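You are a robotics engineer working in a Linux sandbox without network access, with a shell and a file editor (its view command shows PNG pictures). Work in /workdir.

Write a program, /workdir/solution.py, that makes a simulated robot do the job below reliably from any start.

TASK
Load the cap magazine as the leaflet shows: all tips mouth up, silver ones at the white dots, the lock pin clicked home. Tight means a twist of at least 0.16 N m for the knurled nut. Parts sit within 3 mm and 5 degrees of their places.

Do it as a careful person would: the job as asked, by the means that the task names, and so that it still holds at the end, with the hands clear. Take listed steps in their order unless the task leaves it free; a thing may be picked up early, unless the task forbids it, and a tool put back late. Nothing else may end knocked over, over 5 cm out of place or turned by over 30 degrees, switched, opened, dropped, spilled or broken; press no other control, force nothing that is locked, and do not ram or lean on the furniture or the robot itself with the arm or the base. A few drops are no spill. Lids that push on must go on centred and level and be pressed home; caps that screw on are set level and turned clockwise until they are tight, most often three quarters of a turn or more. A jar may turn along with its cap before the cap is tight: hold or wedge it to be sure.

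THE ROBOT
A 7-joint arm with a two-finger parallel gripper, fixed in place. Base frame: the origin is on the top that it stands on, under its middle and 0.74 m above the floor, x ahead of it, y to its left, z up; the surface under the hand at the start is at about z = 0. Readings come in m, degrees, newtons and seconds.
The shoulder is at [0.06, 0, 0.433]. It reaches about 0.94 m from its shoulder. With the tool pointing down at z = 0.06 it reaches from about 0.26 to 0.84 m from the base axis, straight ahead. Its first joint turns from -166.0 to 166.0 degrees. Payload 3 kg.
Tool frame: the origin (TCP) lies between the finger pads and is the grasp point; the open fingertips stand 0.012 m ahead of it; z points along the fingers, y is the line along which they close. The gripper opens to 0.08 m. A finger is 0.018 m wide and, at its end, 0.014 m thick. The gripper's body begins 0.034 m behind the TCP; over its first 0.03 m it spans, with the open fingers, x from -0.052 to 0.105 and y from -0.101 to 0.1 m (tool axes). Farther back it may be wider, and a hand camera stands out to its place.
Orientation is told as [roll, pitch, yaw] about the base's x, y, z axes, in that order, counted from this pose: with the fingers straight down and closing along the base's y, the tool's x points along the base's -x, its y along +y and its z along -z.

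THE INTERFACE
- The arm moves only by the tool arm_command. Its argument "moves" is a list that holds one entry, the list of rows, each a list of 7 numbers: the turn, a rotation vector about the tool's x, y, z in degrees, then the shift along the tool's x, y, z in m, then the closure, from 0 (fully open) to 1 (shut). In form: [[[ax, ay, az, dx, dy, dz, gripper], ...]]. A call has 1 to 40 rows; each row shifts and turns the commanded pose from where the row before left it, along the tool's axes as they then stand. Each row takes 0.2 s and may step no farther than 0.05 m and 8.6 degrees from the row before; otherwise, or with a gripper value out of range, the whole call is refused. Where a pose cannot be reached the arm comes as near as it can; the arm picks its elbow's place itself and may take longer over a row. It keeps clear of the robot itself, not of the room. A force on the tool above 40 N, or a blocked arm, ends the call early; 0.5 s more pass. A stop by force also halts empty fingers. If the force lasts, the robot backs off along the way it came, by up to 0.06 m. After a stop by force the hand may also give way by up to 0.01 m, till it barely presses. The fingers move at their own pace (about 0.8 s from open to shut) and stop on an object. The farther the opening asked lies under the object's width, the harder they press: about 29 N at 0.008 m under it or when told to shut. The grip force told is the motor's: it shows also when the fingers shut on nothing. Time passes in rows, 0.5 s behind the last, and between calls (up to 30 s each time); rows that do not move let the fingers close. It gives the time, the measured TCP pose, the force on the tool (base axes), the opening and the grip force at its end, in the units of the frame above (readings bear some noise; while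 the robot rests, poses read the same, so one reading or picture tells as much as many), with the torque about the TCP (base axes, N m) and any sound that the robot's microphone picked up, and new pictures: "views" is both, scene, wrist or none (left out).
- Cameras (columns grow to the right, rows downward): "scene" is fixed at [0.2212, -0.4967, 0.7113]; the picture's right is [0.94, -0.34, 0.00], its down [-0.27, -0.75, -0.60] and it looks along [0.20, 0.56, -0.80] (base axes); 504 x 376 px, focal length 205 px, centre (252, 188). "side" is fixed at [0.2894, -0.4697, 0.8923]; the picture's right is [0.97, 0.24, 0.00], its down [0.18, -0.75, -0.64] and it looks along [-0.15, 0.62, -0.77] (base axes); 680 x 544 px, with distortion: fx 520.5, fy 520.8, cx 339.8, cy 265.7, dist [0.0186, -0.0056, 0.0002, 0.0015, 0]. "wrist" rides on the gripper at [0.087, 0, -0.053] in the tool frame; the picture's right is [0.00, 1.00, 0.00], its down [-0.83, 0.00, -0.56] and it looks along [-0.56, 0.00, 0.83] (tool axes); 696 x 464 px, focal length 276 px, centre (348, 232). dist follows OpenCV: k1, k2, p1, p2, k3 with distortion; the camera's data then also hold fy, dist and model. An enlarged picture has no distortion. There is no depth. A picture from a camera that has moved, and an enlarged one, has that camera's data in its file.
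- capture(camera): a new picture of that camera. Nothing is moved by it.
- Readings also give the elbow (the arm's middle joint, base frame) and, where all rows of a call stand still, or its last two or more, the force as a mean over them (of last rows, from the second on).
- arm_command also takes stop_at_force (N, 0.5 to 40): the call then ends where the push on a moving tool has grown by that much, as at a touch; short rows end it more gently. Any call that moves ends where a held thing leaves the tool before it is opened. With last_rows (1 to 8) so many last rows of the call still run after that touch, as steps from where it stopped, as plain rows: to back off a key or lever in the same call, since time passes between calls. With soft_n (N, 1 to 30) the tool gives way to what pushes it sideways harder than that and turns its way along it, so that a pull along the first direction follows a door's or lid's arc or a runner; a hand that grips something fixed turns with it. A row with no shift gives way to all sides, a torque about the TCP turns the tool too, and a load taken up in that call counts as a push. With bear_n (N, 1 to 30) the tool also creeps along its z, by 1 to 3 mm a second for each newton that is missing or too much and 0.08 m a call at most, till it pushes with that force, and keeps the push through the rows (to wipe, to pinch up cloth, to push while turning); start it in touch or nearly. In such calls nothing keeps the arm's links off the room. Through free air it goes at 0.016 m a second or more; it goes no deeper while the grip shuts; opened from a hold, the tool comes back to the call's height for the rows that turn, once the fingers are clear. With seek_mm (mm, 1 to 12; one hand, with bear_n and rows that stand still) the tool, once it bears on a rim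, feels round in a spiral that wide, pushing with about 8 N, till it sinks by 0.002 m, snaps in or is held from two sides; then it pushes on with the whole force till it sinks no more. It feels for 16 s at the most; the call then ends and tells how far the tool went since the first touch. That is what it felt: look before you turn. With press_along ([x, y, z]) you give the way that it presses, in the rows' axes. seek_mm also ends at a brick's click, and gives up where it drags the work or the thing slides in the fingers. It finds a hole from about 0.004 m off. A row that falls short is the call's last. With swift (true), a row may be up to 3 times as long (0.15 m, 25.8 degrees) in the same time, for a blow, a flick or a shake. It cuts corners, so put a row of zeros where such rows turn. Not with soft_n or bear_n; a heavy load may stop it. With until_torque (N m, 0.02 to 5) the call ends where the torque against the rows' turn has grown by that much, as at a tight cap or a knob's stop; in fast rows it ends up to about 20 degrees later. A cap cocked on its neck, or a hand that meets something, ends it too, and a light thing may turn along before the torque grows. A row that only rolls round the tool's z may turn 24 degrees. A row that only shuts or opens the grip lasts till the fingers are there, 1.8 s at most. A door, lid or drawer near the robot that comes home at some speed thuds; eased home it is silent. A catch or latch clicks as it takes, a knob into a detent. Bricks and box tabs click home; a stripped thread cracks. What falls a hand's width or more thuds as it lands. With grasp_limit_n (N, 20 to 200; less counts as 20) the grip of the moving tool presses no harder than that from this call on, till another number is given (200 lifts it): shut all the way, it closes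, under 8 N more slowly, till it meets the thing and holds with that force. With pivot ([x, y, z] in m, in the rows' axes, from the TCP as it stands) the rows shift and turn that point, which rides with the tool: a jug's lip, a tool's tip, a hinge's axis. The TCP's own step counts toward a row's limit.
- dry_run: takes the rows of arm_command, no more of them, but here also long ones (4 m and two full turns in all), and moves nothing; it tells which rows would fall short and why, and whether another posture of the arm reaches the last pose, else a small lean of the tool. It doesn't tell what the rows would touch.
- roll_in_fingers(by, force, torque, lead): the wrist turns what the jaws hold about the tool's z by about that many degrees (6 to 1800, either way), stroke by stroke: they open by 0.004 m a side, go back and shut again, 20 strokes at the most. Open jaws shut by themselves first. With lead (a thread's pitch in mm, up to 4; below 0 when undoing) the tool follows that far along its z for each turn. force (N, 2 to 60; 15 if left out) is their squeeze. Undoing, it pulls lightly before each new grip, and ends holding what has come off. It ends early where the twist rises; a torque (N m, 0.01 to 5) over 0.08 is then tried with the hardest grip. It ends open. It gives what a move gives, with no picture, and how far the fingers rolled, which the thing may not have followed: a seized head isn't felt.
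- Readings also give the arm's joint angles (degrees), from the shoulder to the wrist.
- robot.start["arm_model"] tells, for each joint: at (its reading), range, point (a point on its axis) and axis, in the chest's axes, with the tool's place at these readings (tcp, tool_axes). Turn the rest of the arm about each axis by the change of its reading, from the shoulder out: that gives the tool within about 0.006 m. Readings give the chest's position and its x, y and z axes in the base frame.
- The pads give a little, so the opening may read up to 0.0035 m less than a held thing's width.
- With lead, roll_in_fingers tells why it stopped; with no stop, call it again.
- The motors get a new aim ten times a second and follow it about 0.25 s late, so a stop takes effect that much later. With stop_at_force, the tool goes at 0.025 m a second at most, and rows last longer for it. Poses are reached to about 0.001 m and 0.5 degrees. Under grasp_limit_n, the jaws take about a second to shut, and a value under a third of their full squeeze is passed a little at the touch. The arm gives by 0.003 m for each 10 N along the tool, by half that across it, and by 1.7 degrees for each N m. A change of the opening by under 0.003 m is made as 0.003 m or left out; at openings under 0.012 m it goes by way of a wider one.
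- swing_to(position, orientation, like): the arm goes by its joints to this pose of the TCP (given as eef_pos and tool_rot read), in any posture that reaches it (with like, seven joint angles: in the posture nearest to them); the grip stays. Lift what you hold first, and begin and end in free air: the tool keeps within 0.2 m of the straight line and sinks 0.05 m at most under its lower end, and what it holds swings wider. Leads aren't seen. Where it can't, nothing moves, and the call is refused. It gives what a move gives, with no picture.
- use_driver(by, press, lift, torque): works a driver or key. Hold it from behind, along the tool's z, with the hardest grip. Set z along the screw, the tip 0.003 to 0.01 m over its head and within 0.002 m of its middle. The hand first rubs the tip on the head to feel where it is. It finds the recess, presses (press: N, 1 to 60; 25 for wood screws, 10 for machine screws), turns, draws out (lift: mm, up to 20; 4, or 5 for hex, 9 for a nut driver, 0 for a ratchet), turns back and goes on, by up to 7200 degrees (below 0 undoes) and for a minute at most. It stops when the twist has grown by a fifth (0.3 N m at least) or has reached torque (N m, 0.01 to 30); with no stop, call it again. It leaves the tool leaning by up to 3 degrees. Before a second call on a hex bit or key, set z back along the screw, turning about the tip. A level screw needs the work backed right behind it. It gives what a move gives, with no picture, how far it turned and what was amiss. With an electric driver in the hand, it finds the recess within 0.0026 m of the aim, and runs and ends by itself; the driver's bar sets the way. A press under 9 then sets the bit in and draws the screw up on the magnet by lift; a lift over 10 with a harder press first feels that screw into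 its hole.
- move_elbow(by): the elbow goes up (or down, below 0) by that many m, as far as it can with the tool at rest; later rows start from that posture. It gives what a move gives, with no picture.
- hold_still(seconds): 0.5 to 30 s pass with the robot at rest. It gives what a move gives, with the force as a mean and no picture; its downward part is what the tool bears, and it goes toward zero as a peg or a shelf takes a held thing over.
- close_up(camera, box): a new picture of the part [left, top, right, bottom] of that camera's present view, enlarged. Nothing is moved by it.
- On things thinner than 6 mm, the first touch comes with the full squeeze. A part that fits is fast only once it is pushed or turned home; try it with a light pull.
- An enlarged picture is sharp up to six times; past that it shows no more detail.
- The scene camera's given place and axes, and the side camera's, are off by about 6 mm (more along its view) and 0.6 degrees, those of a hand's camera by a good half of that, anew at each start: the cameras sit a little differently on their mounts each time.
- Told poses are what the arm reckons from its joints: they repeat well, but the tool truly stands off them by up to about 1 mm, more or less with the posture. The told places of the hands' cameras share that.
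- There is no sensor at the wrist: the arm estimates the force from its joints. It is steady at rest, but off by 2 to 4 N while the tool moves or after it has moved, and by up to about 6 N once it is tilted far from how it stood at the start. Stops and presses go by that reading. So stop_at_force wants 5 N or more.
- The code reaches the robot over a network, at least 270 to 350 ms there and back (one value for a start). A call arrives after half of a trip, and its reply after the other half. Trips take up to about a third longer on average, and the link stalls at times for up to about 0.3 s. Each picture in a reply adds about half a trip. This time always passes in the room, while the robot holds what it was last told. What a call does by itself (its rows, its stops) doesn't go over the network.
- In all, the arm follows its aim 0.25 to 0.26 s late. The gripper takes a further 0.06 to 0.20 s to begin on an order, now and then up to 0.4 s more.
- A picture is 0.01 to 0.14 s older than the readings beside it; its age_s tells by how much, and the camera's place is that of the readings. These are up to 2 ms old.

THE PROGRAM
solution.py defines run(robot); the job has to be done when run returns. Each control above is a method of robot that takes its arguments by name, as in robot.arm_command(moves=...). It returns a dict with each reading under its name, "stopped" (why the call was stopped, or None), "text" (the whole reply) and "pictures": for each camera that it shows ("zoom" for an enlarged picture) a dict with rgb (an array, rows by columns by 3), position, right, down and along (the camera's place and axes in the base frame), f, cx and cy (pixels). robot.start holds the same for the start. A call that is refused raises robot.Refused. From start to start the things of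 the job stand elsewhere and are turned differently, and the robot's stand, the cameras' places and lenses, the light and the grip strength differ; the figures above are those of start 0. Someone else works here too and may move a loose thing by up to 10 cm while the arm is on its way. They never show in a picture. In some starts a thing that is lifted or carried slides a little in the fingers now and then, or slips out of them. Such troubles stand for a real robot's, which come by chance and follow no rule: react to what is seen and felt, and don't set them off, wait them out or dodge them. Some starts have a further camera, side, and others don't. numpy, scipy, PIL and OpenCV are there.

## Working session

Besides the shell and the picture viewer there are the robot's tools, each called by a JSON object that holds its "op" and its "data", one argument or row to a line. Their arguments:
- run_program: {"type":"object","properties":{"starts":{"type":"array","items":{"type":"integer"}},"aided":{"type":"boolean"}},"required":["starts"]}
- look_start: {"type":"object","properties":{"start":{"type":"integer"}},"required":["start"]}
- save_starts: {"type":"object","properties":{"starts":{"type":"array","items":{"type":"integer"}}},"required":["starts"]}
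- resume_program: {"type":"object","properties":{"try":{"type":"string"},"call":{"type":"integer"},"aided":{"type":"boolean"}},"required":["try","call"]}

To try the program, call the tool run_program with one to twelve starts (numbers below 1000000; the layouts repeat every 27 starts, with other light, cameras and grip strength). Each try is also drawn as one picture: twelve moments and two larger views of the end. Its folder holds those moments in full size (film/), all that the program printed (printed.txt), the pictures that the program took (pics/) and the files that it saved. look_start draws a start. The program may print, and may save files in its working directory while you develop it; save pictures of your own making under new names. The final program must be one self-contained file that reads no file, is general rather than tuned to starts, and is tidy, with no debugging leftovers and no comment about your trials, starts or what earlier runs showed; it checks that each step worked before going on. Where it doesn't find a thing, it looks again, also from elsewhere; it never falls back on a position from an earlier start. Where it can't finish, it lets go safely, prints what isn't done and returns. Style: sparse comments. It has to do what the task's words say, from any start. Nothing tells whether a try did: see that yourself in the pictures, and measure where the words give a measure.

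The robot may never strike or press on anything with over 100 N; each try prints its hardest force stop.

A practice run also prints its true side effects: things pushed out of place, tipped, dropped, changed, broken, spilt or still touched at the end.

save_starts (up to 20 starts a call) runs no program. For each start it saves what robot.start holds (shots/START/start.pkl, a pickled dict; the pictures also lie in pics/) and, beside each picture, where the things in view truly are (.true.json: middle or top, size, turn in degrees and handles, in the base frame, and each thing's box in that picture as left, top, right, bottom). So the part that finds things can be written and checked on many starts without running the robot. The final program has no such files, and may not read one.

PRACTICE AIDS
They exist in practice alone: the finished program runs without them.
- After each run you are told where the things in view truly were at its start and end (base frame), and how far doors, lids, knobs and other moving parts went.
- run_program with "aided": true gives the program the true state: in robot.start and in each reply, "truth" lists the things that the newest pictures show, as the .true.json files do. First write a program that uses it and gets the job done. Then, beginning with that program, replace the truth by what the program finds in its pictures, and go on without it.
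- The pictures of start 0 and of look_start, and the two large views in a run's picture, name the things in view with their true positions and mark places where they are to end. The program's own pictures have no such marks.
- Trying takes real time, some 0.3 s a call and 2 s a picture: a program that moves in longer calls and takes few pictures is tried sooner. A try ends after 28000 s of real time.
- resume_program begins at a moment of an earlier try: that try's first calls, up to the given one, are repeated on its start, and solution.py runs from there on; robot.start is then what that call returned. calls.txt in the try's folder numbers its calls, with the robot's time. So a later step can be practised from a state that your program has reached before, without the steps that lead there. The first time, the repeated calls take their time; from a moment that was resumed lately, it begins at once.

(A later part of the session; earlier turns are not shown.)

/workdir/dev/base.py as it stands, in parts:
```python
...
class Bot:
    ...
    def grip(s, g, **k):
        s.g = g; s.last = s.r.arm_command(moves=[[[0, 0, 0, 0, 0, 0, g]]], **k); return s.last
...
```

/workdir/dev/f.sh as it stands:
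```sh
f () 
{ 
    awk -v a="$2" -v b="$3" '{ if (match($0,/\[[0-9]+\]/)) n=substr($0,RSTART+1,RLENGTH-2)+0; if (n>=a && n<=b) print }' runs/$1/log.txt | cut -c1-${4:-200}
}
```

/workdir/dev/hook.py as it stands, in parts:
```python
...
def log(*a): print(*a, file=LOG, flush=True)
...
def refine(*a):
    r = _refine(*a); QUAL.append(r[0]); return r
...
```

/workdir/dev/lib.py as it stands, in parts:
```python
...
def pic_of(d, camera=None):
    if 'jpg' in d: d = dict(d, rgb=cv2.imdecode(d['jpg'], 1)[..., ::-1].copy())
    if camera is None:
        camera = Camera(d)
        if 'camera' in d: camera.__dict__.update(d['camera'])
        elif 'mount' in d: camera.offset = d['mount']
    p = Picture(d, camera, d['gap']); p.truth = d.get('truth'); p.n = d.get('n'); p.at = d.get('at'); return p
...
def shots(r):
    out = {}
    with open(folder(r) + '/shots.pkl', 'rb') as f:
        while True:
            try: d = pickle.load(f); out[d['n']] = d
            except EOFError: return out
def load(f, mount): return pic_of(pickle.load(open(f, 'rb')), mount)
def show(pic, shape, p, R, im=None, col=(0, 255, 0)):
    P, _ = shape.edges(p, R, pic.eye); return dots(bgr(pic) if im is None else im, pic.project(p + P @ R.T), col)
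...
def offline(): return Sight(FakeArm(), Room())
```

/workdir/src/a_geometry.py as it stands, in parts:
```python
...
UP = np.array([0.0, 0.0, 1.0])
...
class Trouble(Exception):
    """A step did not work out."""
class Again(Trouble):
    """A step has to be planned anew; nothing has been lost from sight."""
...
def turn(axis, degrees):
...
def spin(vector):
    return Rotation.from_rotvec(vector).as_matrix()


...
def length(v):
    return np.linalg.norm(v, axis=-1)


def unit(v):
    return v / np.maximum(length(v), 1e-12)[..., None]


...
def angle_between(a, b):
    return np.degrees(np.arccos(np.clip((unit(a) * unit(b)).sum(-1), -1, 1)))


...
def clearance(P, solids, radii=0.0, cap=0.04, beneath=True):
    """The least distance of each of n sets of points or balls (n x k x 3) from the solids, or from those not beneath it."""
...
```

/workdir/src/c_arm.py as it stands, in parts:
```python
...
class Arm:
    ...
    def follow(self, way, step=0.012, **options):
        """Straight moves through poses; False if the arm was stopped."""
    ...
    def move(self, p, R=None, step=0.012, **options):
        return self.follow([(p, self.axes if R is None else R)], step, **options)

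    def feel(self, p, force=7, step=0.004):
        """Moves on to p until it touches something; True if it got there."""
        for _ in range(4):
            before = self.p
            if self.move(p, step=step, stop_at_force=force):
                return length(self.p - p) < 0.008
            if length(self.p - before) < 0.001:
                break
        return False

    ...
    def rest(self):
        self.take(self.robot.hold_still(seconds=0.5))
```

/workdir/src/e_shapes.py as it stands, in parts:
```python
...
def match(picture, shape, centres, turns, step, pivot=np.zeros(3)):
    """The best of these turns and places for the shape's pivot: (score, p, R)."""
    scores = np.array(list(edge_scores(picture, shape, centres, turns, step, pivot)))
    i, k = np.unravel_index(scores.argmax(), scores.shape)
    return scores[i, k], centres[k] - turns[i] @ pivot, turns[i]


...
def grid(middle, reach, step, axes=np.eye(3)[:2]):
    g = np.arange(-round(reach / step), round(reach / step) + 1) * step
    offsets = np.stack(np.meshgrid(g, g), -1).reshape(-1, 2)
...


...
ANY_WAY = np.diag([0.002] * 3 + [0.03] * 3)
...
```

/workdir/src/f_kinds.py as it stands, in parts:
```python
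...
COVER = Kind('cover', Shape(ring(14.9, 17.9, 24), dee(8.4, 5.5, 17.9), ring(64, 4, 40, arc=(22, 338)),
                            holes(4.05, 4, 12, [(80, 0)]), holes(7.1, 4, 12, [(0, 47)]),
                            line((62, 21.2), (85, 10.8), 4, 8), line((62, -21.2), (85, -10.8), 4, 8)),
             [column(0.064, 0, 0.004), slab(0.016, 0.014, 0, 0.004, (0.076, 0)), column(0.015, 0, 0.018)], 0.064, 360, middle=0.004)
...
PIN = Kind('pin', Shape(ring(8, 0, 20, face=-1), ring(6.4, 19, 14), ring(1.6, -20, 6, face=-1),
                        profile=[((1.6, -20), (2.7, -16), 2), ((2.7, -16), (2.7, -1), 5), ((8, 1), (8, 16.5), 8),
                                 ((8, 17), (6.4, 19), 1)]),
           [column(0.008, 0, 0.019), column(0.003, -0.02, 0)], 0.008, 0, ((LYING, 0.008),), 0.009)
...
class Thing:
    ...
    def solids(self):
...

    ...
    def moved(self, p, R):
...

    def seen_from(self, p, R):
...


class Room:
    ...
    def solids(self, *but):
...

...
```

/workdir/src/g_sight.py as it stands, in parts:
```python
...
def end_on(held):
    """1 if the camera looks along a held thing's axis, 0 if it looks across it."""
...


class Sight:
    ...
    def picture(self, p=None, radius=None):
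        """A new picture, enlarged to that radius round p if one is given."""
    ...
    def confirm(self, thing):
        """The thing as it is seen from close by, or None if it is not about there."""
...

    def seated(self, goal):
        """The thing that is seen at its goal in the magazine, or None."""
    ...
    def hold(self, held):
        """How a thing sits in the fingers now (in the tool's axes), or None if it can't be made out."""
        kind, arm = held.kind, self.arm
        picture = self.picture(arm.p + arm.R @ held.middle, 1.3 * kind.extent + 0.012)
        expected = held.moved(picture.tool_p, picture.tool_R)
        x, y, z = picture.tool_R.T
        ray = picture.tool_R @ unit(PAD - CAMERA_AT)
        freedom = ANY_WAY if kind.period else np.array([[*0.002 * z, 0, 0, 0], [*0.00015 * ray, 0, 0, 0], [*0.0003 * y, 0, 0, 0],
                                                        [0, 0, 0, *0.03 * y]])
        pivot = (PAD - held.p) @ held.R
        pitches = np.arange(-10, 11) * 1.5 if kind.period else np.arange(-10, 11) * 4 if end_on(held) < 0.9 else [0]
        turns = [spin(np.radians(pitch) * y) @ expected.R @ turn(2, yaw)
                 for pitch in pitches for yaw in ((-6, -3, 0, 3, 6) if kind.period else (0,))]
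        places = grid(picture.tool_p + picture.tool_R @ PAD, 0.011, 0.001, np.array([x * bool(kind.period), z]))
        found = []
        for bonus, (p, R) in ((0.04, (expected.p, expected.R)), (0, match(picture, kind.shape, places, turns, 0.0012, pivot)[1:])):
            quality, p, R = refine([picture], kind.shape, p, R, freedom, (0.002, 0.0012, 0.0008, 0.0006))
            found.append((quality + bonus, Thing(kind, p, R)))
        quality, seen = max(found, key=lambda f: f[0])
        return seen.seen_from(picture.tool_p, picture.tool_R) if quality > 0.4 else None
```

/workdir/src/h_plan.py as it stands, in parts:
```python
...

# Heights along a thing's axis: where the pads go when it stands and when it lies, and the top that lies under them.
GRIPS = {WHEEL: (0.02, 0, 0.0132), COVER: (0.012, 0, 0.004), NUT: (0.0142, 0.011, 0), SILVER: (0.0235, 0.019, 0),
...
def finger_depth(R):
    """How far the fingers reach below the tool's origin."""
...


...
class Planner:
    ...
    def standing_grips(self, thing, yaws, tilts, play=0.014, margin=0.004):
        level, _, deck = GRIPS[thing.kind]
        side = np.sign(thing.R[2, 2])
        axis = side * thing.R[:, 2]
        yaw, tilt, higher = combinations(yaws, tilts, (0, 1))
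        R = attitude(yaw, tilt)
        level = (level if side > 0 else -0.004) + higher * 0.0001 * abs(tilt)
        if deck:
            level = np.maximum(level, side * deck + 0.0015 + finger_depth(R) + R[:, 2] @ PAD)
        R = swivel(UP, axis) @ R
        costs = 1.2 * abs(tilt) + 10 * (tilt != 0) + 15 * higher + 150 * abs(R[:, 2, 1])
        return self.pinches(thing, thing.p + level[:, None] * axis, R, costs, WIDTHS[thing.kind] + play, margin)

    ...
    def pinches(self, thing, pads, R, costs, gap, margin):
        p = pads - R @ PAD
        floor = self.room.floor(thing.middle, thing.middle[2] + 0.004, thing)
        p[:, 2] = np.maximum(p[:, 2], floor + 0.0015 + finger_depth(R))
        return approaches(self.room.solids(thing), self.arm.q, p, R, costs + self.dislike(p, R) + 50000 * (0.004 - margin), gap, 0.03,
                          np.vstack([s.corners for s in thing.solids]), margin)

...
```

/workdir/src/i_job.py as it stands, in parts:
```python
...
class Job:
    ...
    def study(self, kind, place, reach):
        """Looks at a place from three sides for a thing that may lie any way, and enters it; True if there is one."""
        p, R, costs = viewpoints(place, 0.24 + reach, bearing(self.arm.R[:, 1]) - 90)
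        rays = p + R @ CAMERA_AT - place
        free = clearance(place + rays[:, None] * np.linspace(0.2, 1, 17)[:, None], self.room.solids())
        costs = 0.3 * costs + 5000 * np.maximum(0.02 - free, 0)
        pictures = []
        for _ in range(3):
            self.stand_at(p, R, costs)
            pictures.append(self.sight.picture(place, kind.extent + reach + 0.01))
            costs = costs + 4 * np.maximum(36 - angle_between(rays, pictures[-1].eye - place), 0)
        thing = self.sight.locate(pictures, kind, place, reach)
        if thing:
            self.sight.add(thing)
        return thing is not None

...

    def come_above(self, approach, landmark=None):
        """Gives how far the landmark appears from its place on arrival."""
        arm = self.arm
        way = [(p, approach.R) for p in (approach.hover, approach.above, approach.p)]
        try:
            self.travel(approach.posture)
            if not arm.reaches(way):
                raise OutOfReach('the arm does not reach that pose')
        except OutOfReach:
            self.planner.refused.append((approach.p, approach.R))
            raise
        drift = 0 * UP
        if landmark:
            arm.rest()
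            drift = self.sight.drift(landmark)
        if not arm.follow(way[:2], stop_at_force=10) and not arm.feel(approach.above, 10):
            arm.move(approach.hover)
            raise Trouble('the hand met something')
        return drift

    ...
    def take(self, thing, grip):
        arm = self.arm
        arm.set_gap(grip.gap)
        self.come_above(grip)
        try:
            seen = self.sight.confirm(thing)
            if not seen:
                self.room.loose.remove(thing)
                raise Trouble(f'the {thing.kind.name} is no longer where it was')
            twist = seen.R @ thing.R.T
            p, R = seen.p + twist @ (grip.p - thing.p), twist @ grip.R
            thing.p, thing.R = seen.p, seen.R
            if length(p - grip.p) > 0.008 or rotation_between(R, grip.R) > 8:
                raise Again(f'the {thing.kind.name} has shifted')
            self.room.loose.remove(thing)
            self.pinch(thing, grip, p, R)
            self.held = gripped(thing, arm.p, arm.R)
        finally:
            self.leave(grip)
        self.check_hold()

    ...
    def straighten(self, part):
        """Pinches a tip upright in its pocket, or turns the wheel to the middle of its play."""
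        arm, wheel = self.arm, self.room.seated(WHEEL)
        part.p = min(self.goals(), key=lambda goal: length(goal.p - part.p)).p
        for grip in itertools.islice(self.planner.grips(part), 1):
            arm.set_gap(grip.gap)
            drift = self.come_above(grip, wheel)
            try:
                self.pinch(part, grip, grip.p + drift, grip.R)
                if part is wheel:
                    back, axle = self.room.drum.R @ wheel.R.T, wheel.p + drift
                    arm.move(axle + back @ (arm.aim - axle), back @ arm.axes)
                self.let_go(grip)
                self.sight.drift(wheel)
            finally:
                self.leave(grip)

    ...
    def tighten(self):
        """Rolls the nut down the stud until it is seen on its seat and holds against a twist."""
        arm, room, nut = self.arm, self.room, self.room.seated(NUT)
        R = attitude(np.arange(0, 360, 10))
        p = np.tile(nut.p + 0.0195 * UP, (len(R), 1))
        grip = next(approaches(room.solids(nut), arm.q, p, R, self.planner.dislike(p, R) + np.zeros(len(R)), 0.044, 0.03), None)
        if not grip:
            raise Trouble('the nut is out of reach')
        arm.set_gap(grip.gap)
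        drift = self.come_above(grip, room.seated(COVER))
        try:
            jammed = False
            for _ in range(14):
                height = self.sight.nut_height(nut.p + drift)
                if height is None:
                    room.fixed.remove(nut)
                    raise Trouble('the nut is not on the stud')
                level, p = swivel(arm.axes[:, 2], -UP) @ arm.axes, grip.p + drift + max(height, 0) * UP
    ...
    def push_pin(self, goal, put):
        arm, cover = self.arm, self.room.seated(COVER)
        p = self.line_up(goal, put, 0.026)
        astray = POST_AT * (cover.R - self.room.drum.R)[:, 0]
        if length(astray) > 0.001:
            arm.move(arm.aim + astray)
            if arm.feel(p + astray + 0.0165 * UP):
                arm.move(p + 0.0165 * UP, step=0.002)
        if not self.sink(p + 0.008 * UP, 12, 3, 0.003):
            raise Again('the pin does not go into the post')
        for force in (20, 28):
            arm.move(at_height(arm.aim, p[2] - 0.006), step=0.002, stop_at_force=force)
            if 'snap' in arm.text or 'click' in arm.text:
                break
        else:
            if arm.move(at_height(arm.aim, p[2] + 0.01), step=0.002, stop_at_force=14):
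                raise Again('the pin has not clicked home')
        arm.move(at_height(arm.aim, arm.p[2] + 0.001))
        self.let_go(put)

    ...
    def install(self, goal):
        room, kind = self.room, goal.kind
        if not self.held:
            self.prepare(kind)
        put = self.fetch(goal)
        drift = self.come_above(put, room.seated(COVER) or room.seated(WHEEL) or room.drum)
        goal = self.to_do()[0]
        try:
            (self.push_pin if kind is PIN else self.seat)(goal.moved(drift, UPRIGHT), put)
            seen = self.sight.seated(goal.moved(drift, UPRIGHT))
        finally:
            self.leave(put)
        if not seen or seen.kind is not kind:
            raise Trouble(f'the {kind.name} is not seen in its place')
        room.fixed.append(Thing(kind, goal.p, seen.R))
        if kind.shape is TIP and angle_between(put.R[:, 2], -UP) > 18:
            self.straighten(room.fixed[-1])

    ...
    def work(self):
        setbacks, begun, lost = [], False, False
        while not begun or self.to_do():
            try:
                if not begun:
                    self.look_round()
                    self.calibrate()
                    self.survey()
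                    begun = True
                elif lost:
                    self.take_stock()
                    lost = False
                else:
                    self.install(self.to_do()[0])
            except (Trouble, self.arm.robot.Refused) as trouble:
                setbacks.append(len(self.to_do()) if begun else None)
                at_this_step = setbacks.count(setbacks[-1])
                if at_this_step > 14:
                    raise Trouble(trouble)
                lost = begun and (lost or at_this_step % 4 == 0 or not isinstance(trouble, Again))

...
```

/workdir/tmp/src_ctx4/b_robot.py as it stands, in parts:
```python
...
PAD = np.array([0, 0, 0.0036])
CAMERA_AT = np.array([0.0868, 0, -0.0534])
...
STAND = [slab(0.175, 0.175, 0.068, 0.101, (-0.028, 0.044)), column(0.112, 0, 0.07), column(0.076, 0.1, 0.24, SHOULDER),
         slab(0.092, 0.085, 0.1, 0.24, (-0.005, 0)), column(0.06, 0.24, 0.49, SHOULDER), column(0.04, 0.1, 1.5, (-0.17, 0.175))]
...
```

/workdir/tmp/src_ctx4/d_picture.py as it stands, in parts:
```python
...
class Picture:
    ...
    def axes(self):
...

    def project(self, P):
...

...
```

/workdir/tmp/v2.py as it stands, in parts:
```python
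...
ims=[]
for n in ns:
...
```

View /workdir/tmp/o.png

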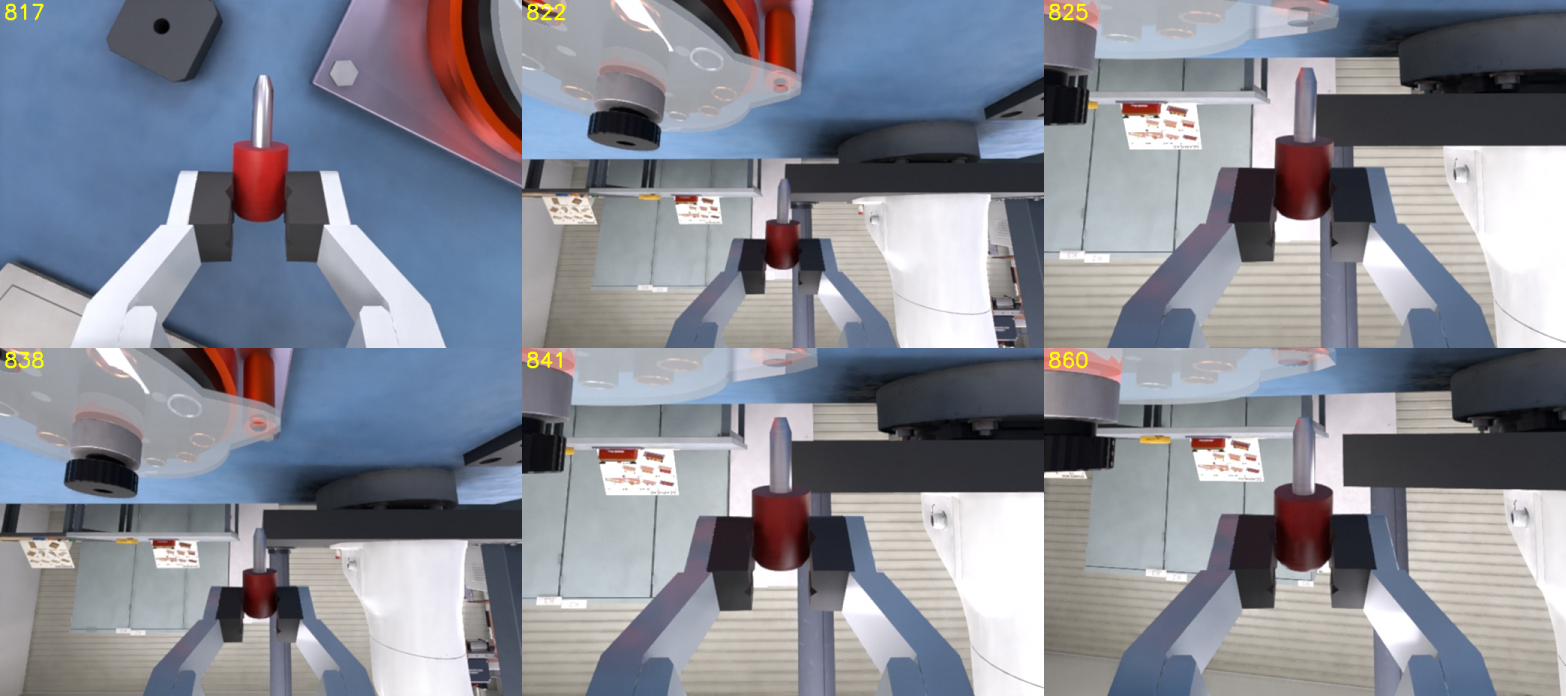

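```bash
cd /workdir && cat > tmp/holds.py <<'EOF'
exec(open('/workdir/dev/lib.py').read())
import re
out=[]
for d in sorted(glob.glob('/workdir/runs/03[0-3]*')+glob.glob('/workdir/runs/02[7-9]*')):
    try: L=open(d+'/log.txt').read().split('\n'); S=shots(d.split('/')[-1])
    except FileNotFoundError: continue
    first=True
    for l in L:
        if l.startswith('take['): first=True
        m=re.match(r'  hold\[(\d+)\] (.*?) moved (\[.*?\]) turned (\[.*?\]) now (\[.*?\]) q(\S+)',l)
        if not m: continue
        n=int(m[1]); s=S.get(n)
        if s is None or not s['truth']: continue
        name={'pin':'lock pin'}.get(m[2],m[2])
        if 'tip' not in name and 'pin' not in name: continue
        T=[t for t in s['truth'] if t['name']==name]
        if not T: continue
        t=min(T,key=lambda t:length(np.array(t['centre'])-s['arm_p']))
        if length(np.array(t['centre'])-s['arm_p'])>0.03: continue
        out.append(dict(run=d.split('/')[-1],n=n,name=name,first=first,moved=eval(m[3]),turned=[float(x) for x in m[4][1:-1].split()],now=eval(m[5]),q=m[6],t=t,s=s)); first=False
pickle.dump(out,open('/workdir/tmp/holds.pkl','wb'))
for o in out:
    s=o['s'];t=o['t']
    if max(map(abs,o['moved']))>1.5 or max(map(abs,o['turned']))>3 or o['name']=='lock pin' and o['first']:
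        c=(np.array(t['centre'])-s['arm_p'])@s['arm_R']*1000
        print(o['run'],o['n'],o['name'][:8],'tilt%.0f'%np.degrees(np.arcsin(s['arm_R'][2,0])),'mv',o['moved'],'tn',o['turned'][1],'now',o['now'],o['q'],'| true c',c.round(1),t['tilt'])
print(len(out))
EOF
python3 tmp/holds.py
```

```text
027_start15 308 silver t tilt77 mv [-2.4, -0.1, 6.2] tn 24.1 now [-6.8, 0.0, 13.2] 0.72/0.80 | true c [-3.1  0.2  5.5] 1
027_start23 185 silver t tilt-24 mv [-0.2, -0.1, 0.1] tn 3.2 now [4.0, -0.1, 13.2] 0.88/0.90 | true c [ 6.  -0.2 14.2] 0
027_start23 273 silver t tilt-22 mv [-0.9, -0.0, -0.1] tn -3.5 now [2.1, -0.0, 13.0] 0.62/0.62 | true c [ 3.6 -0.  13.9] 10
027_start3 453 lock pin tilt46 mv [0.2, -0.0, -0.4] tn -0.4 now [-0.7, -0.0, 8.8] 0.61/0.60 | true c [ 6.1  0.1 15.8] 90
027_start5 173 silver t tilt-0 mv [-2.5, -0.1, 2.3] tn 2.0 now [-1.7, -0.1, 15.9] 0.77/0.82 | true c [-0.8 -0.  16. ] 0
030_start15 133 silver t tilt-0 mv [-1.9, -0.0, 1.6] tn 2.1 now [-1.2, 0.1, 15.0] 0.91/0.92 | true c [-0.1  0.1 15.1] 1
030_start15 506 lock pin tilt46 mv [0.2, 0.3, -0.2] tn -0.6 now [-0.6, 0.3, 9.1] 0.78/0.78 | true c [ 6.  -0.3 16.7] 90
030_start23 127 silver t tilt-24 mv [-0.2, -0.1, 0.2] tn 3.1 now [4.0, -0.1, 13.3] 0.89/0.90 | true c [ 5.2 -0.3 13.9] 0
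030_start23 157 silver t tilt-24 mv [-0.2, -0.1, 0.3] tn 3.2 now [3.8, -0.1, 13.3] 0.88/0.87 | true c [ 5.2  0.  14.3] 0
030_start23 407 copper t tilt-29 mv [-3.8, -0.1, 3.8] tn 10.7 now [3.3, -0.1, 19.9] 0.77/0.92 | true c [ 6.3  0.2 17.9] 0
030_start23 413 copper t tilt-40 mv [1.3, 0.1, -2.2] tn 1.7 now [4.5, 0.0, 17.7] 0.81/0.84 | true c [ 6.7  0.4 17.5] 11
030_start23 507 lock pin tilt46 mv [-0.3, -0.2, -0.3] tn -2.6 now [-5.5, -0.2, 4.5] 0.71/0.76 | true c [-11.7   0.2  -1.4] 90
030_start23 534 lock pin tilt46 mv [0.2, -0.0, 0.2] tn -0.1 now [-0.5, -0.0, 9.6] 0.74/0.81 | true c [ 7.  -0.2 16.3] 90
030_start24 136 silver t tilt-0 mv [-2.0, -0.0, 1.0] tn -1.8 now [-1.8, -0.7, 15.6] 0.84/0.82 | true c [-0.8 -0.6 15.4] 2
030_start24 168 silver t tilt-0 mv [-8.1, -0.2, 5.9] tn -3.6 now [-8.1, -0.2, 20.2] 0.67/0.78 | true c [-3.6 -0.7 16. ] 1
030_start24 174 silver t tilt4 mv [4.6, -0.3, -2.8] tn 1.4 now [-3.5, -0.5, 17.5] 0.76/0.56 | true c [-1.  -0.3 16.7] 5
030_start24 206 silver t tilt0 mv [-0.7, -0.1, 1.2] tn 3.2 now [-0.6, -0.1, 15.5] 0.75/0.69 | true c [-2.  -3.2 16.3] 0
030_start24 212 silver t tilt-3 mv [-1.7, -0.3, 2.9] tn -2.5 now [-2.3, -0.4, 18.4] 0.61/0.88 | true c [-1.1  0.2 17.7] 3
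030_start24 285 copper t tilt-0 mv [-0.7, -0.1, 1.2] tn 4.4 now [-0.7, -0.1, 15.2] 0.73/0.70 | true c [ 1.4  1.5 15.2] 2
030_start24 472 copper t tilt0 mv [-1.7, -0.5, 1.3] tn 1.6 now [-1.3, -0.5, 15.7] 0.85/0.83 | true c [-2.  -1.2 15.8] 0
030_start24 497 copper t tilt0 mv [-1.9, -0.4, 1.4] tn 2.0 now [-1.5, -0.4, 15.9] 0.89/0.89 | true c [-1.7 -0.8 16.2] 0
030_start24 527 copper t tilt0 mv [-1.6, -0.4, 1.6] tn 2.0 now [-1.4, -0.4, 15.8] 0.89/0.83 | true c [-2.1 -1.  16.3] 0
030_start24 619 copper t tilt-0 mv [-1.6, -0.4, 1.3] tn 1.6 now [-1.3, -0.4, 15.6] 0.84/0.87 | true c [-2.2 -0.6 15.6] 0
030_start5 129 silver t tilt-1 mv [-1.6, -0.1, 1.5] tn 1.1 now [-0.9, -0.2, 14.6] 0.84/0.85 | true c [-0.9 -0.  15.4] 0
031_start1 479 lock pin tilt0 mv [-0.0, 0.0, 0.1] tn 0.1 now [-3.8, 0.0, 5.6] 0.63/0.58 | true c [-13.3   0.3   5.8] 90
031_start1 507 lock pin tilt46 mv [0.2, -0.8, -0.1] tn -1.6 now [-1.1, -0.8, 9.3] 0.82/0.82 | true c [ 4.8 -0.9 15.4] 90
031_start11 115 silver t tilt-2 mv [-1.2, 0.0, 2.0] tn -2.0 now [-1.8, 0.1, 17.0] 0.63/0.72 | true c [-0.2  0.3 16.8] 1
031_start11 208 silver t tilt-29 mv [-0.1, -0.0, -1.8] tn 0.4 now [5.6, -0.0, 11.2] 0.71/0.60 | true c [ 6.1 -0.5 14.5] 0
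031_start11 510 copper t tilt41 mv [0.4, 0.0, -0.1] tn 4.2 now [1.9, 0.0, 10.8] 0.62/0.69 | true c [ 2.2 -0.6 11. ] 90
031_start11 675 lock pin tilt36 mv [-0.0, 0.1, -0.2] tn -0.3 now [0.4, 0.1, 9.3] 0.81/0.67 | true c [ 8.4 -0.3 15.1] 90
031_start24 477 copper t tilt46 mv [1.2, -0.2, 0.7] tn 7.5 now [2.2, -0.2, 12.5] 0.72/0.92 | true c [ 2.4  0.4 12.8] 90
031_start24 533 copper t tilt41 mv [0.6, -0.6, 0.6] tn 3.5 now [2.1, -0.6, 12.1] 0.76/0.86 | true c [ 0.1 -1.  10.3] 90
031_start5 387 copper t tilt-0 mv [0.8, -0.2, -0.2] tn 3.5 now [0.9, -0.2, 14.0] 0.66/0.70 | true c [-0.1 -0.2 15.3] 1
033_start2 495 copper t tilt-1 mv [-1.7, -0.0, 1.2] tn 0.3 now [-2.0, -0.0, 15.3] 0.68/0.88 | true c [ 0.4  0.  15.4] 2
033_start2 585 copper t tilt-24 mv [-0.7, -0.0, 0.4] tn 3.6 now [3.3, -0.0, 13.1] 0.76/0.83 | true c [ 3.9  0.1 14.4] 0
033_start2 594 copper t tilt-27 mv [1.0, 0.0, 2.4] tn 2.0 now [4.3, -0.0, 15.5] 0.61/0.96 | true c [ 4.8 -0.1 16.5] 4
033_start2 779 lock pin tilt15 mv [0.0, -0.1, -0.0] tn 0.0 now [-1.5, 9.4, 7.1] 0.84/0.78 | true c [-1.1  0.2  7.3] 90
033_start2 815 lock pin tilt46 mv [0.0, -0.2, 0.5] tn -0.3 now [-0.6, -0.2, 9.8] 0.83/0.83 | true c [ 6.   0.4 16.5] 90
033_start24 504 copper t tilt46 mv [0.1, -0.1, -1.2] tn 20.3 now [-7.6, -0.1, 2.5] 0.32/0.77 | true c [-10.5  -0.1   2.5] 90
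033_start24 753 lock pin tilt-0 mv [-0.0, -0.7, -0.2] tn -0.3 now [3.7, -0.7, 5.3] 0.64/0.33 | true c [11.9  0.5  4.7] 91
033_start24 792 lock pin tilt46 mv [0.3, -1.0, 0.4] tn -2.0 now [-0.4, -1.0, 10.6] 0.83/0.83 | true c [ 4.1  1.1 15.3] 90
033_start24 843 lock pin tilt46 mv [0.4, -0.1, -0.8] tn -2.9 now [-0.4, -0.1, 9.6] 0.76/0.76 | true c [ 6.  -1.4 15.8] 90
033_start5 248 copper t tilt-2 mv [-0.9, -0.0, 0.4] tn -3.6 now [-1.8, -0.2, 15.0] 0.68/0.74 | true c [ 0.4 -0.2 15.5] 2
033_start5 562 lock pin tilt46 mv [0.8, -0.4, 0.0] tn 0.7 now [0.2, -0.4, 9.7] 0.75/0.80 | true c [ 6.3  0.3 16.9] 90
033_start6 404 copper t tilt-2 mv [-0.6, -0.1, 3.3] tn -4.7 now [-1.0, -0.5, 17.9] 0.47/0.68 | true c [ 1.5  0.2 18.8] 2
033_start6 817 lock pin tilt36 mv [-0.9, 0.3, 4.4] tn -7.2 now [-0.4, 0.3, 13.9] 0.27/0.67 | true c [11.5  0.8 16.6] 90
033_start6 860 lock pin tilt-49 mv [2.1, -0.4, -1.1] tn 13.1 now [1.4, -0.3, 12.5] 0.55/0.64 | true c [12.3 -0.2 15.7] 13
033_start6 935 lock pin tilt46 mv [0.1, -0.3, 0.7] tn -1.3 now [-0.7, -0.3, 10.1] 0.80/0.80 | true c [ 6.   0.2 17. ] 90
033_start9 731 lock pin tilt36 mv [0.1, 0.2, 1.2] tn 0.0 now [0.4, 0.2, 10.6] 0.75/0.65 | true c [ 9.1 -0.2 15.6] 90
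416
```

```bash
cd /workdir && cat > tmp/pinfit.py <<'EOF'
exec(open('/workdir/dev/lib.py').read())
H=pickle.load(open('/workdir/tmp/holds.pkl','rb'))
ims=[]
for o in H:
    if o['name']!='lock pin' or abs(o['now'][1])>3 or o['run'][:3] in('027',): continue
    s=o['s'];t=o['t']; pic=pic_of(s); R=pic.tool_R; x,y,z=R.T
    c=np.array(t['centre']); 
    # true axis: in the tool's x-z plane with the true tilt
    ct=(c-s['arm_p'])@s['arm_R']
    if ct[0]<0: continue
    best=None
    for a in np.arange(0,90,0.5):
        ax=-(np.cos(np.radians(a))*x+np.sin(np.radians(a))*z); e=abs(angle_between(ax,UP)-t['tilt'])+0.01*abs(a-42)
        if best is None or e<best[0]: best=(e,a,ax)
    _,a,ax=best; axes=np.stack([np.cross(y,ax),y,ax],1); p=c+0.0005*ax
    fr=np.array([[*0.002*z,0,0,0],[*0.002*x,0,0,0],[*0.001*y,0,0,0],[0,0,0,*0.03*y]])
    q,p2,R2=refine([pic],PIN.shape,p,axes,fr,(0.003,0.002,0.0012,0.0008,0.0006))
    ray=R@unit(PAD-CAMERA_AT)
    da=np.degrees(Rotation.from_matrix(R2@axes.T).as_rotvec()@y)
    est_mid=np.array(o['now'])/1000; true_mid=(p+0.009*ax-s['arm_p'])@s['arm_R']
    print(o['run'],o['n'],'a%.0f'%a,'t',t['tilt'],'q%.2f'%q,'ray %.1f'%((p2-p)@ray*1000),'pitch %.1f'%da,'tip ray %.1f'%((p2-0.02*R2[:,2]-p+0.02*ax)@ray*1000),'| old mid ray %.1f'%((est_mid-true_mid)@unit(PAD-CAMERA_AT)*1000))
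    if len(ims)<6 and o['run'] in('033_start6','033_start9') and o['n'] in (817,825,841,935,943,731): 
        im=show(pic,PIN.shape,p2,R2); u,v=pic.project(p2).astype(int); ims.append(cv2.resize(im[max(v-150,0):max(v-150,0)+300,u-100:u+100],None,fx=1.3,fy=1.3,interpolation=cv2.INTER_CUBIC))
cv2.imwrite('/workdir/tmp/o.png',np.hstack(ims))
EOF
python3 tmp/pinfit.py
```

```text
030_start15 506 a46 t 90 q0.78 ray -0.1 pitch -1.0 tip ray 0.3 | old mid ray -0.4
030_start15 513 a46 t 0 q0.88 ray 0.7 pitch 0.7 tip ray 0.4 | old mid ray 0.3
030_start23 534 a46 t 90 q0.59 ray 0.1 pitch -0.1 tip ray 0.1 | old mid ray 0.8
030_start23 541 a46 t 1 q0.78 ray 0.4 pitch -0.3 tip ray 0.5 | old mid ray 0.2
031_start1 507 a46 t 90 q0.89 ray -0.6 pitch -0.9 tip ray -0.3 | old mid ray -0.2
031_start1 516 a46 t 2 q0.86 ray -0.4 pitch -0.3 tip ray -0.3 | old mid ray -0.3
031_start11 675 a36 t 90 q0.80 ray 0.2 pitch -0.2 tip ray 0.3 | old mid ray 0.1
031_start11 683 a37 t 1 q0.82 ray -1.1 pitch 1.4 tip ray -1.5 | old mid ray -1.0
033_start2 815 a46 t 90 q0.79 ray 1.2 pitch -1.7 tip ray 1.7 | old mid ray 0.1
033_start2 824 a46 t 0 q0.75 ray -2.8 pitch -0.0 tip ray -2.8 | old mid ray 0.4
033_start24 753 a0 t 91 q0.62 ray 1.2 pitch -0.8 tip ray 1.3 | old mid ray -0.7
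033_start24 755 a0 t 91 q0.67 ray 1.1 pitch -0.7 tip ray 1.2 | old mid ray -0.7
033_start24 762 a0 t 91 q0.57 ray -0.2 pitch -0.9 tip ray -0.0 | old mid ray -0.9
033_start24 792 a46 t 90 q0.47 ray -1.4 pitch -0.8 tip ray -1.1 | old mid ray -0.6
033_start24 843 a46 t 90 q0.79 ray -0.8 pitch -1.2 tip ray -0.4 | old mid ray 0.2
033_start24 852 a45 t 4 q0.88 ray -0.2 pitch -0.1 tip ray -0.1 | old mid ray 0.9
033_start5 562 a46 t 90 q0.72 ray 0.4 pitch -1.8 tip ray 1.0 | old mid ray -0.6
033_start5 572 a44 t 1 q0.82 ray -0.2 pitch -1.5 tip ray 0.3 | old mid ray -0.8
033_start6 817 a36 t 90 q0.67 ray 0.8 pitch -0.3 tip ray 0.9 | old mid ray 5.1
033_start6 825 a36 t 8 q0.70 ray 0.4 pitch -0.1 tip ray 0.5 | old mid ray 5.1
033_start6 841 a34 t 9 q0.72 ray 0.1 pitch -0.4 tip ray 0.3 | old mid ray 4.6
033_start6 860 a54 t 13 q0.59 ray -0.6 pitch -1.1 tip ray -0.2 | old mid ray 6.9
033_start6 863 a54 t 13 q0.63 ray -0.3 pitch -1.3 tip ray 0.2 | old mid ray 6.9
033_start6 869 a28 t 90 q0.74 ray 0.9 pitch -0.2 tip ray 0.9 | old mid ray 2.5
033_start6 935 a46 t 90 q0.79 ray -0.3 pitch -0.5 tip ray -0.1 | old mid ray 0.0
033_start6 943 a46 t 1 q0.87 ray -1.8 pitch 2.3 tip ray -2.6 | old mid ray 0.4
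033_start9 731 a36 t 90 q0.75 ray -0.2 pitch 0.4 tip ray -0.4 | old mid ray 1.1
033_start9 739 a37 t 1 q0.77 ray 0.2 pitch 1.3 tip ray -0.2 | old mid ray 1.5
```

View /workdir/tmp/o.png

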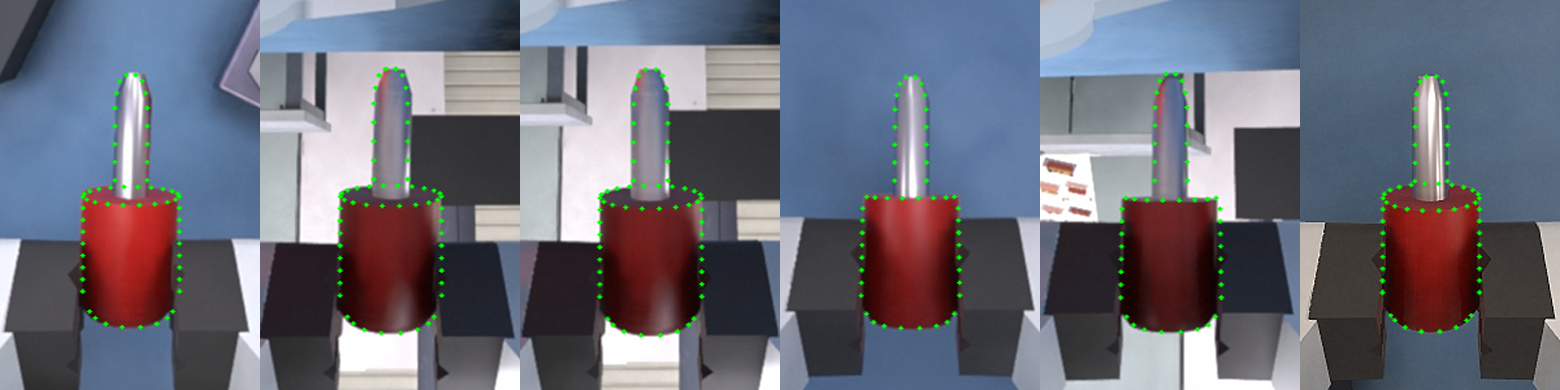

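```bash
cd /workdir && . dev/f.sh; f 033_start2 283 298 200; f 033_start2 345 360 200 | head -12; f 033_start6 451 463 200;  f 033_start6 464 500 200 | grep -A1 "^locate\|^take\[\|come" | cut -c1-170;  f 033_start6 272 345 200 | grep "come\|dry" | cut -c1-330 | sed 's/would fall short: row 5 (row 5: the arm would meet//'; python3 tmp/v2.py 033_start6 "copper tip" 457 | sort -k4 | head -8
```

```text
install[283] t402.6 real182 silver tip[227.7, 299.8, 26.0]
take[283] t402.6 real184 silver tip[159.3, -70.0, 0.0] 
  come[284] to [162.0, -70.0, 30.8] yaw0 tilt49 cost242 way [60.0, 0.0, 35.0] q [ 55.  45. -47. 156.  40.  56. -41.]
  fit[289] silver tip pitch0 q0.86 [158.7, -70.0, 0.0] yaw0.0 tint [-0.06  0.46 -0.03] | silver tip d0.3 yaw-164.0 tilt0 z0.0
  [290] t415.1 [162.6, -69.8, 61.8] F [0.9, 0.2, 0.5] gap 23.8 out of reach, approached as far as the arm can: row 1 (row 1: the arm would meet the robot's body; short by 0.006 m and 0.0 degrees)
  [292] t417.6 [162.6, -69.8, 61.8] F [0.9, 0.2, 0.5] gap 23.8 out of reach, approached as far as the arm can: row 1 (row 1: the arm would meet the robot's body; short by 0.007 m and 0.0 degrees)
  [294] t420.1 [162.6, -69.8, 61.8] F [0.9, 0.2, 0.5] gap 23.8 out of reach, approached as far as the arm can: row 1 (row 1: the arm would meet the robot's body; short by 0.007 m and 0.0 degrees)
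  [296] t422.7 [162.6, -69.8, 61.8] F [0.9, 0.1, 0.5] gap 23.8 out of reach, approached as far as the arm can: row 1 (row 1: the arm would meet the robot's body; short by 0.007 m and 0.0 degrees)
  [298] t426.5 [163.1, -70.2, 68.6] F [0.6, -0.4, -0.7] gap 23.8 out of reach, approached as far as the arm can: row 4 (row 4: the arm would meet the robot's body; short by 0.01 m and 0.0 degrees)
  TROUBLE in take[298]: the silver tip was not gripped well
  TROUBLE in install[298]: the silver tip was not gripped well
take_stock[298] t426.5 real191
locate[345] t480.6 real222  silver tip [159.4, -69.9, 13.0] 0.025
search[345] t480.6 real224 silver tip [163.1, -70.2, 68.6]
install[345] t480.6 real224 silver tip[227.7, 299.8, 26.0]
take[345] t480.6 real226 silver tip[158.4, -69.8, 0.0] 
  come[346] to [161.0, -70.8, 30.8] yaw-20 tilt49 cost260 way [60.0, 0.0, 35.0] q [-31.  25.   6. 157.  -8.  47.   4.]
  dry run refuses would fall short: row 5 (row 5: the arm would meet the robot's body; short by 0.003 m and 0.0 degrees; another posture of the arm reaches the last pose)
  TROUBLE in take[348]: the arm does not reach that pose
  TROUBLE in install[348]: the arm does not reach that pose
install[348] t488.3 real228 silver tip[227.7, 299.8, 26.0]
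take[348] t488.3 real229 silver tip[158.4, -69.8, 0.0] 
  come[348] to [161.1, -69.6, 30.8] yaw5 tilt49 cost280 way [60.0, 0.0, 35.0] q [-27.  25.  10. 158. -27.  48.   7.]
  fit[352] silver tip pitch0 q0.87 [158.6, -70.1, 0.0] yaw-0.0 tint [-0.34  0.41 -0.04] | silver tip d0.4 yaw-164.0 tilt0 z0.0
install[451] t604.9 real288 copper tip[260.4, 344.1, 26.0]
take[451] t604.9 real289 copper tip[85.5, 569.7, 0.0] 
  come[452] to [85.5, 569.7, 27.1] yaw-90 tilt0 cost14 way [0.0, 0.0, 35.0] q [  87.   39.    0.  119.   -1.   22. -182.]
  fit[456] copper tip pitch0 q0.96 [85.6, 569.8, 0.0] yaw0.0 tint [-0.72  2.52 -0.05] | copper tip d0.4 yaw-16.0 tilt0 z0.0
  TROUBLE in take[463]: the copper tip was not gripped well
  TROUBLE in install[463]: the copper tip was not gripped well
take_stock[463] t622.8 real294
  come[273] to [162.8, -39.0, 29.4] yaw0 tilt58 cost133 way [60.0, 0.0, 35.0] q [  4.  30.  -9. 153.  -1.  55.  -5.]
  dry run refuses  the robot's body; short by 0.003 m and 0.0 degrees; another posture of the arm reaches the last pose)
  come[277] to [162.8, -38.8, 29.4] yaw5 tilt58 cost259 way [60.0, 0.0, 35.0] q [  6.  30.  -9. 153.  -4.  55.  -5.]
  dry run refuses  the robot's body; short by 0.003 m and 0.0 degrees; another posture of the arm reaches the last pose)
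  come[279] to [162.6, -39.8, 29.6] yaw-15 tilt55 cost275 way [60.0, 0.0, 35.0] q [-16.  28.   2. 155.  -1.  52.   1.]
  dry run refuses  the robot's body; short by 0.007 m and 0.0 degrees; another posture of the arm reaches the last pose)
  come[281] to [162.8, -38.5, 29.4] yaw10 tilt58 cost297 way [60.0, 0.0, 35.0] q [ -4.  30.   0. 153. -14.  55.   1.]
  dry run refuses  the robot's body; short by 0.004 m and 0.0 degrees; another posture of the arm reaches the last pose)
  come[321] to [162.8, -40.1, 29.6] yaw-10 tilt55 cost331 way [60.0, 0.0, 35.0] q [-14.  28.   1. 154.  -3.  52.   1.]
  dry run refuses  the robot's body; short by 0.008 m and 0.0 degrees; another posture of the arm reaches the last pose)
  come[323] to [163.0, -39.0, 29.2] yaw10 tilt61 cost326 way [60.0, 0.0, 35.0] q [ -4.  32.   0. 151. -14.  58.   1.]
  come[340] to [225.1, 302.1, 54.7] yaw-230 tilt61 cost31 way [0.0, 0.0, 35.0] q [ 83.  32.  -2. 135. -44.  69. -11.]
456 copper tip [0.086, 0.57, 0.012] -16.0 0 [0.0, 0.023]
456 copper tip [0.225, 0.706, 0.012] 174.0 0 [0.0, 0.023]
456 copper tip [0.314, 0.272, 0.038] 165.0 0 [0.026, 0.049]
456 copper tip [0.323, 0.299, 0.038] -91.0 0 [0.026, 0.049]
456 copper tip [0.373, 0.591, 0.016] -74.0 0 [0.004, 0.027]
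456 copper tip [0.426, 0.615, 0.012] 105.0 0 [0.0, 0.023]
456 copper tip block [0.329, 0.599, 0.008] -74.0 0 [0.0, 0.015]
```

```bash
cd /workdir && python3 - <<'EOF'
def sub(f,a,b,n=1):
    s=open(f).read(); assert a in s,(f,a); open(f,'w').write(s.replace(a,b) if n==0 else s.replace(a,b,n))
sub('src/c_arm.py','''    def feel(self, p, force=7, step=0.004):
        """Moves on to p until it touches something; True if it got there."""
        for _ in range(4):
            before = self.p
            if self.move(p, step=step, stop_at_force=force):''','''    def feel(self, p, force=7):
        """Moves on to p, slowly at the last, until it touches something; True if it got there."""
        for _ in range(4):
            before, way = self.p, p - self.aim
            stops = [(p - left * unit(way), self.axes) for left in (0.004, 0.003, 0.002, 0.001) if left < length(way)]
            if self.follow([*stops, (p, self.axes)], 0.004, stop_at_force=force):''')
sub('src/h_plan.py','side * deck + 0.0015 +','side * deck + 0.002 +')
sub('src/h_plan.py','floor + 0.0015 + finger_depth(R))','floor + 0.002 + finger_depth(R))')
sub('src/h_plan.py','''# Heights along''','''def view_room(eyes, target, solids):
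    """How far the line of sight from each eye keeps from the solids."""
    return clearance(target + (eyes - target)[:, None] * np.linspace(0.2, 1, 25)[:, None], solids)


# Heights along''')
sub('src/i_job.py','''        rays = p + R @ CAMERA_AT - place
        free = clearance(place + rays[:, None] * np.linspace(0.2, 1, 17)[:, None], self.room.solids())
        costs = 0.3 * costs + 5000 * np.maximum(0.02 - free, 0)
''','''        eyes = p + R @ CAMERA_AT
        costs = 0.3 * costs + 5000 * np.maximum(0.02 - view_room(eyes, place, self.room.solids()), 0)
''')
sub('src/i_job.py','angle_between(rays, pictures','angle_between(eyes - place, pictures')
sub('src/i_job.py','''    def come_above(self, approach, landmark=None):
        """Gives how far the landmark appears from its place on arrival."""''','''    def come_above(self, approach, look=None, thing=None):
        """Gives what look(thing) finds before the last stretch."""''')
sub('src/i_job.py','''        drift = 0 * UP
        if landmark:
            arm.rest()
            drift = self.sight.drift(landmark)
''','''        found = None
        if look:
            arm.rest()
            found = look(thing)
''')
sub('src/i_job.py','''            raise Trouble('the hand met something')
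        return drift''','''            raise Trouble('the hand met something')
        return found''')
sub('src/i_job.py','''        self.come_above(grip)
        try:
            seen = self.sight.confirm(thing)
            if not seen:
''','''        hidden = view_room((grip.above + grip.R @ CAMERA_AT)[None], thing.middle, STAND)[0] < 0.008
        from_afar = self.come_above(grip, self.sight.confirm if hidden else None, thing)
        try:
            seen = self.sight.confirm(thing) or from_afar
            if not seen:
                self.planner.refused.append((grip.p, grip.R))
''')
sub('src/i_job.py','self.come_above(grip, wheel)','self.come_above(grip, self.sight.drift, wheel)')
sub('src/i_job.py','self.come_above(grip, room.seated(COVER))','self.come_above(grip, self.sight.drift, room.seated(COVER))')
sub('src/i_job.py','self.come_above(put, room.seated(COVER) or','self.come_above(put, self.sight.drift, room.seated(COVER) or')
sub('src/i_job.py',"raise Again('the pin does not go into the post')","raise Trouble('the pin does not go into the post')")
sub('src/i_job.py',"at_this_step > 14","at_this_step > 24")
sub('src/i_job.py',"at_this_step % 4 == 0","at_this_step % 6 == 0")
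s=open('src/g_sight.py').read()
a=s.index("        x, y, z = picture.tool_R.T")
s=s[:a]+'''        x, y, z = picture.tool_R.T
        ray = picture.tool_R @ unit(PAD - CAMERA_AT)
        pivot = (PAD - held.p) @ held.R
        pitches = np.arange(-10, 11) * 1.5 if kind.period else np.arange(-10, 11) * 4 if end_on(held) < 0.9 else [0]
        turns = [spin(np.radians(pitch) * y) @ expected.R @ turn(2, yaw)
                 for pitch in pitches for yaw in ((-6, -3, 0, 3, 6) if kind.period else (0,))]

        def fitted(p, R, free):
            between_pads = np.array([[*0.002 * z, 0, 0, 0], [*(0.002 if free else 0.00015) * ray, 0, 0, 0], [*0.0003 * y, 0, 0, 0],
                                     [0, 0, 0, *0.03 * y]])
            quality, p, R = refine([picture], kind.shape, p, R, ANY_WAY if kind.period else between_pads, (0.002, 0.0012, 0.0008, 0.0006))
            return quality, Thing(kind, p, R)

        def searched(free):
            places = grid(picture.tool_p + picture.tool_R @ PAD, 0.011, 0.001, np.array([x * free, z]))
            return fitted(*match(picture, kind.shape, places, turns, 0.0012, pivot)[1:], free)

        kept, slid = fitted(expected.p, expected.R, False), searched(bool(kind.period))
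        quality, seen = kept if kept[0] + 0.04 > slid[0] else slid
        if kind is PIN:
            # A slide along the line of sight shows only in its size, which is too coarse to go by unless it has moved.
            slid = searched(True)
            if length(seen.p - expected.p) > 0.0015 or length(slid[1].p - expected.p) > 0.0033 and slid[0] > quality - 0.05:
                quality, seen = slid
        return seen.seen_from(picture.tool_p, picture.tool_R) if quality > 0.4 else None
'''
open('src/g_sight.py','w').write(s)
EOF
cat > tmp/pinfit2.py <<'EOF'
exec(open('/workdir/dev/lib.py').read())
H=pickle.load(open('/workdir/tmp/holds.pkl','rb'))
sight=offline(); rng=np.random.default_rng(1)
for o in H:
    if o['name']!='lock pin' or abs(o['now'][1])>3 or o['run'][:3] in('027',): continue
    s=o['s'];t=o['t']; pic=pic_of(s); R=pic.tool_R; x,y,z=R.T
    c=np.array(t['centre']); ct=(c-s['arm_p'])@s['arm_R']
    if ct[0]<0: continue
    _,a,ax=min(((abs(angle_between(ax,UP)-t['tilt'])+0.01*abs(a-42),a,ax) for a in np.arange(0,90,0.5) for ax in [-(np.cos(np.radians(a))*x+np.sin(np.radians(a))*z)]),key=lambda b:b[0])
    axes=np.stack([np.cross(y,ax),y,ax],1); true=Thing(PIN,c+0.0005*ax,axes).seen_from(s['arm_p'],s['arm_R']); true.p[1]=0
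    sight.arm.p,sight.arm.R=s['arm_p'],s['arm_R']; sight.picture=lambda *a:pic
    out=[]
    for slide in ((0,0,0),(3,1.3,0),(-3,2,0),(0,4,0),(-2,3,8),(2,2,-10)):
        M=turn(1,slide[2]); held=Thing(PIN,PAD+M@(true.p-PAD)-np.array([slide[0],0,slide[1]])/1000,M@true.R)
        seen=sight.hold(held)
        out.append('%5.1f'%(length((seen.p-0.02*seen.R[:,2]-true.p+0.02*true.R[:,2])[[0,2]])*1000) if seen else ' none')
    print(o['run'],o['n'],*out)
EOF
python3 tmp/pinfit2.py
```

```text
030_start15 506   0.6   0.7   4.5   0.7   0.7   0.6
030_start15 513   0.4   0.2   0.2   0.2   0.2   0.3
030_start23 534   0.8   0.8   0.9   0.9   0.6   0.5
030_start23 541   0.3   0.6   0.6   0.6   0.8   0.7
031_start1 507   1.8   1.2   1.2   1.2   1.2   1.1
031_start1 516   1.0   0.7   3.9   0.8   0.8   0.7
031_start11 675   0.3  10.2   9.7   0.6  10.4   0.7
031_start11 683   0.5   1.7   1.3   1.8   1.8   1.7
033_start2 815   0.3   3.9   1.6   3.9   1.4   3.2
033_start2 824   0.4   0.6   3.8   0.4   1.2   0.4
033_start24 753   3.3  none   3.3   3.3   2.8  none
033_start24 755  none  none   3.2   3.1   2.5  none
033_start24 762   1.4  none   1.3  none   1.6  none
033_start24 792   3.1   3.1   3.1   3.1   3.1   3.3
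033_start24 843   1.7   1.0   1.2   1.1   0.9   0.9
033_start24 852   0.9   1.3   1.1   1.3   1.0   1.5
033_start5 562   0.3   1.2   4.6   1.2   1.2   1.3
033_start5 572   0.5   0.6   0.5   0.5   0.7   0.6
033_start6 817   0.6   4.5   3.7   3.5   4.0   4.0
033_start6 825   0.3   3.0   2.9   3.0   3.0   3.2
033_start6 841   0.8   3.7   1.2   3.7   1.4   3.5
033_start6 860   0.2   8.2   8.4   8.3   8.3   8.2
033_start6 863   0.8   8.0   8.0   7.9   8.0   7.8
033_start6 869  22.6  19.4  17.8   0.7  17.5  20.9
033_start6 935   0.4   0.1   4.2   0.5   0.3   0.9
033_start6 943   0.8   3.1   4.6   3.1   3.1   2.5
033_start9 731  14.0   0.4  13.4   0.4   0.4  14.9
033_start9 739   0.5   0.2   0.3   0.2   0.2   0.2
```

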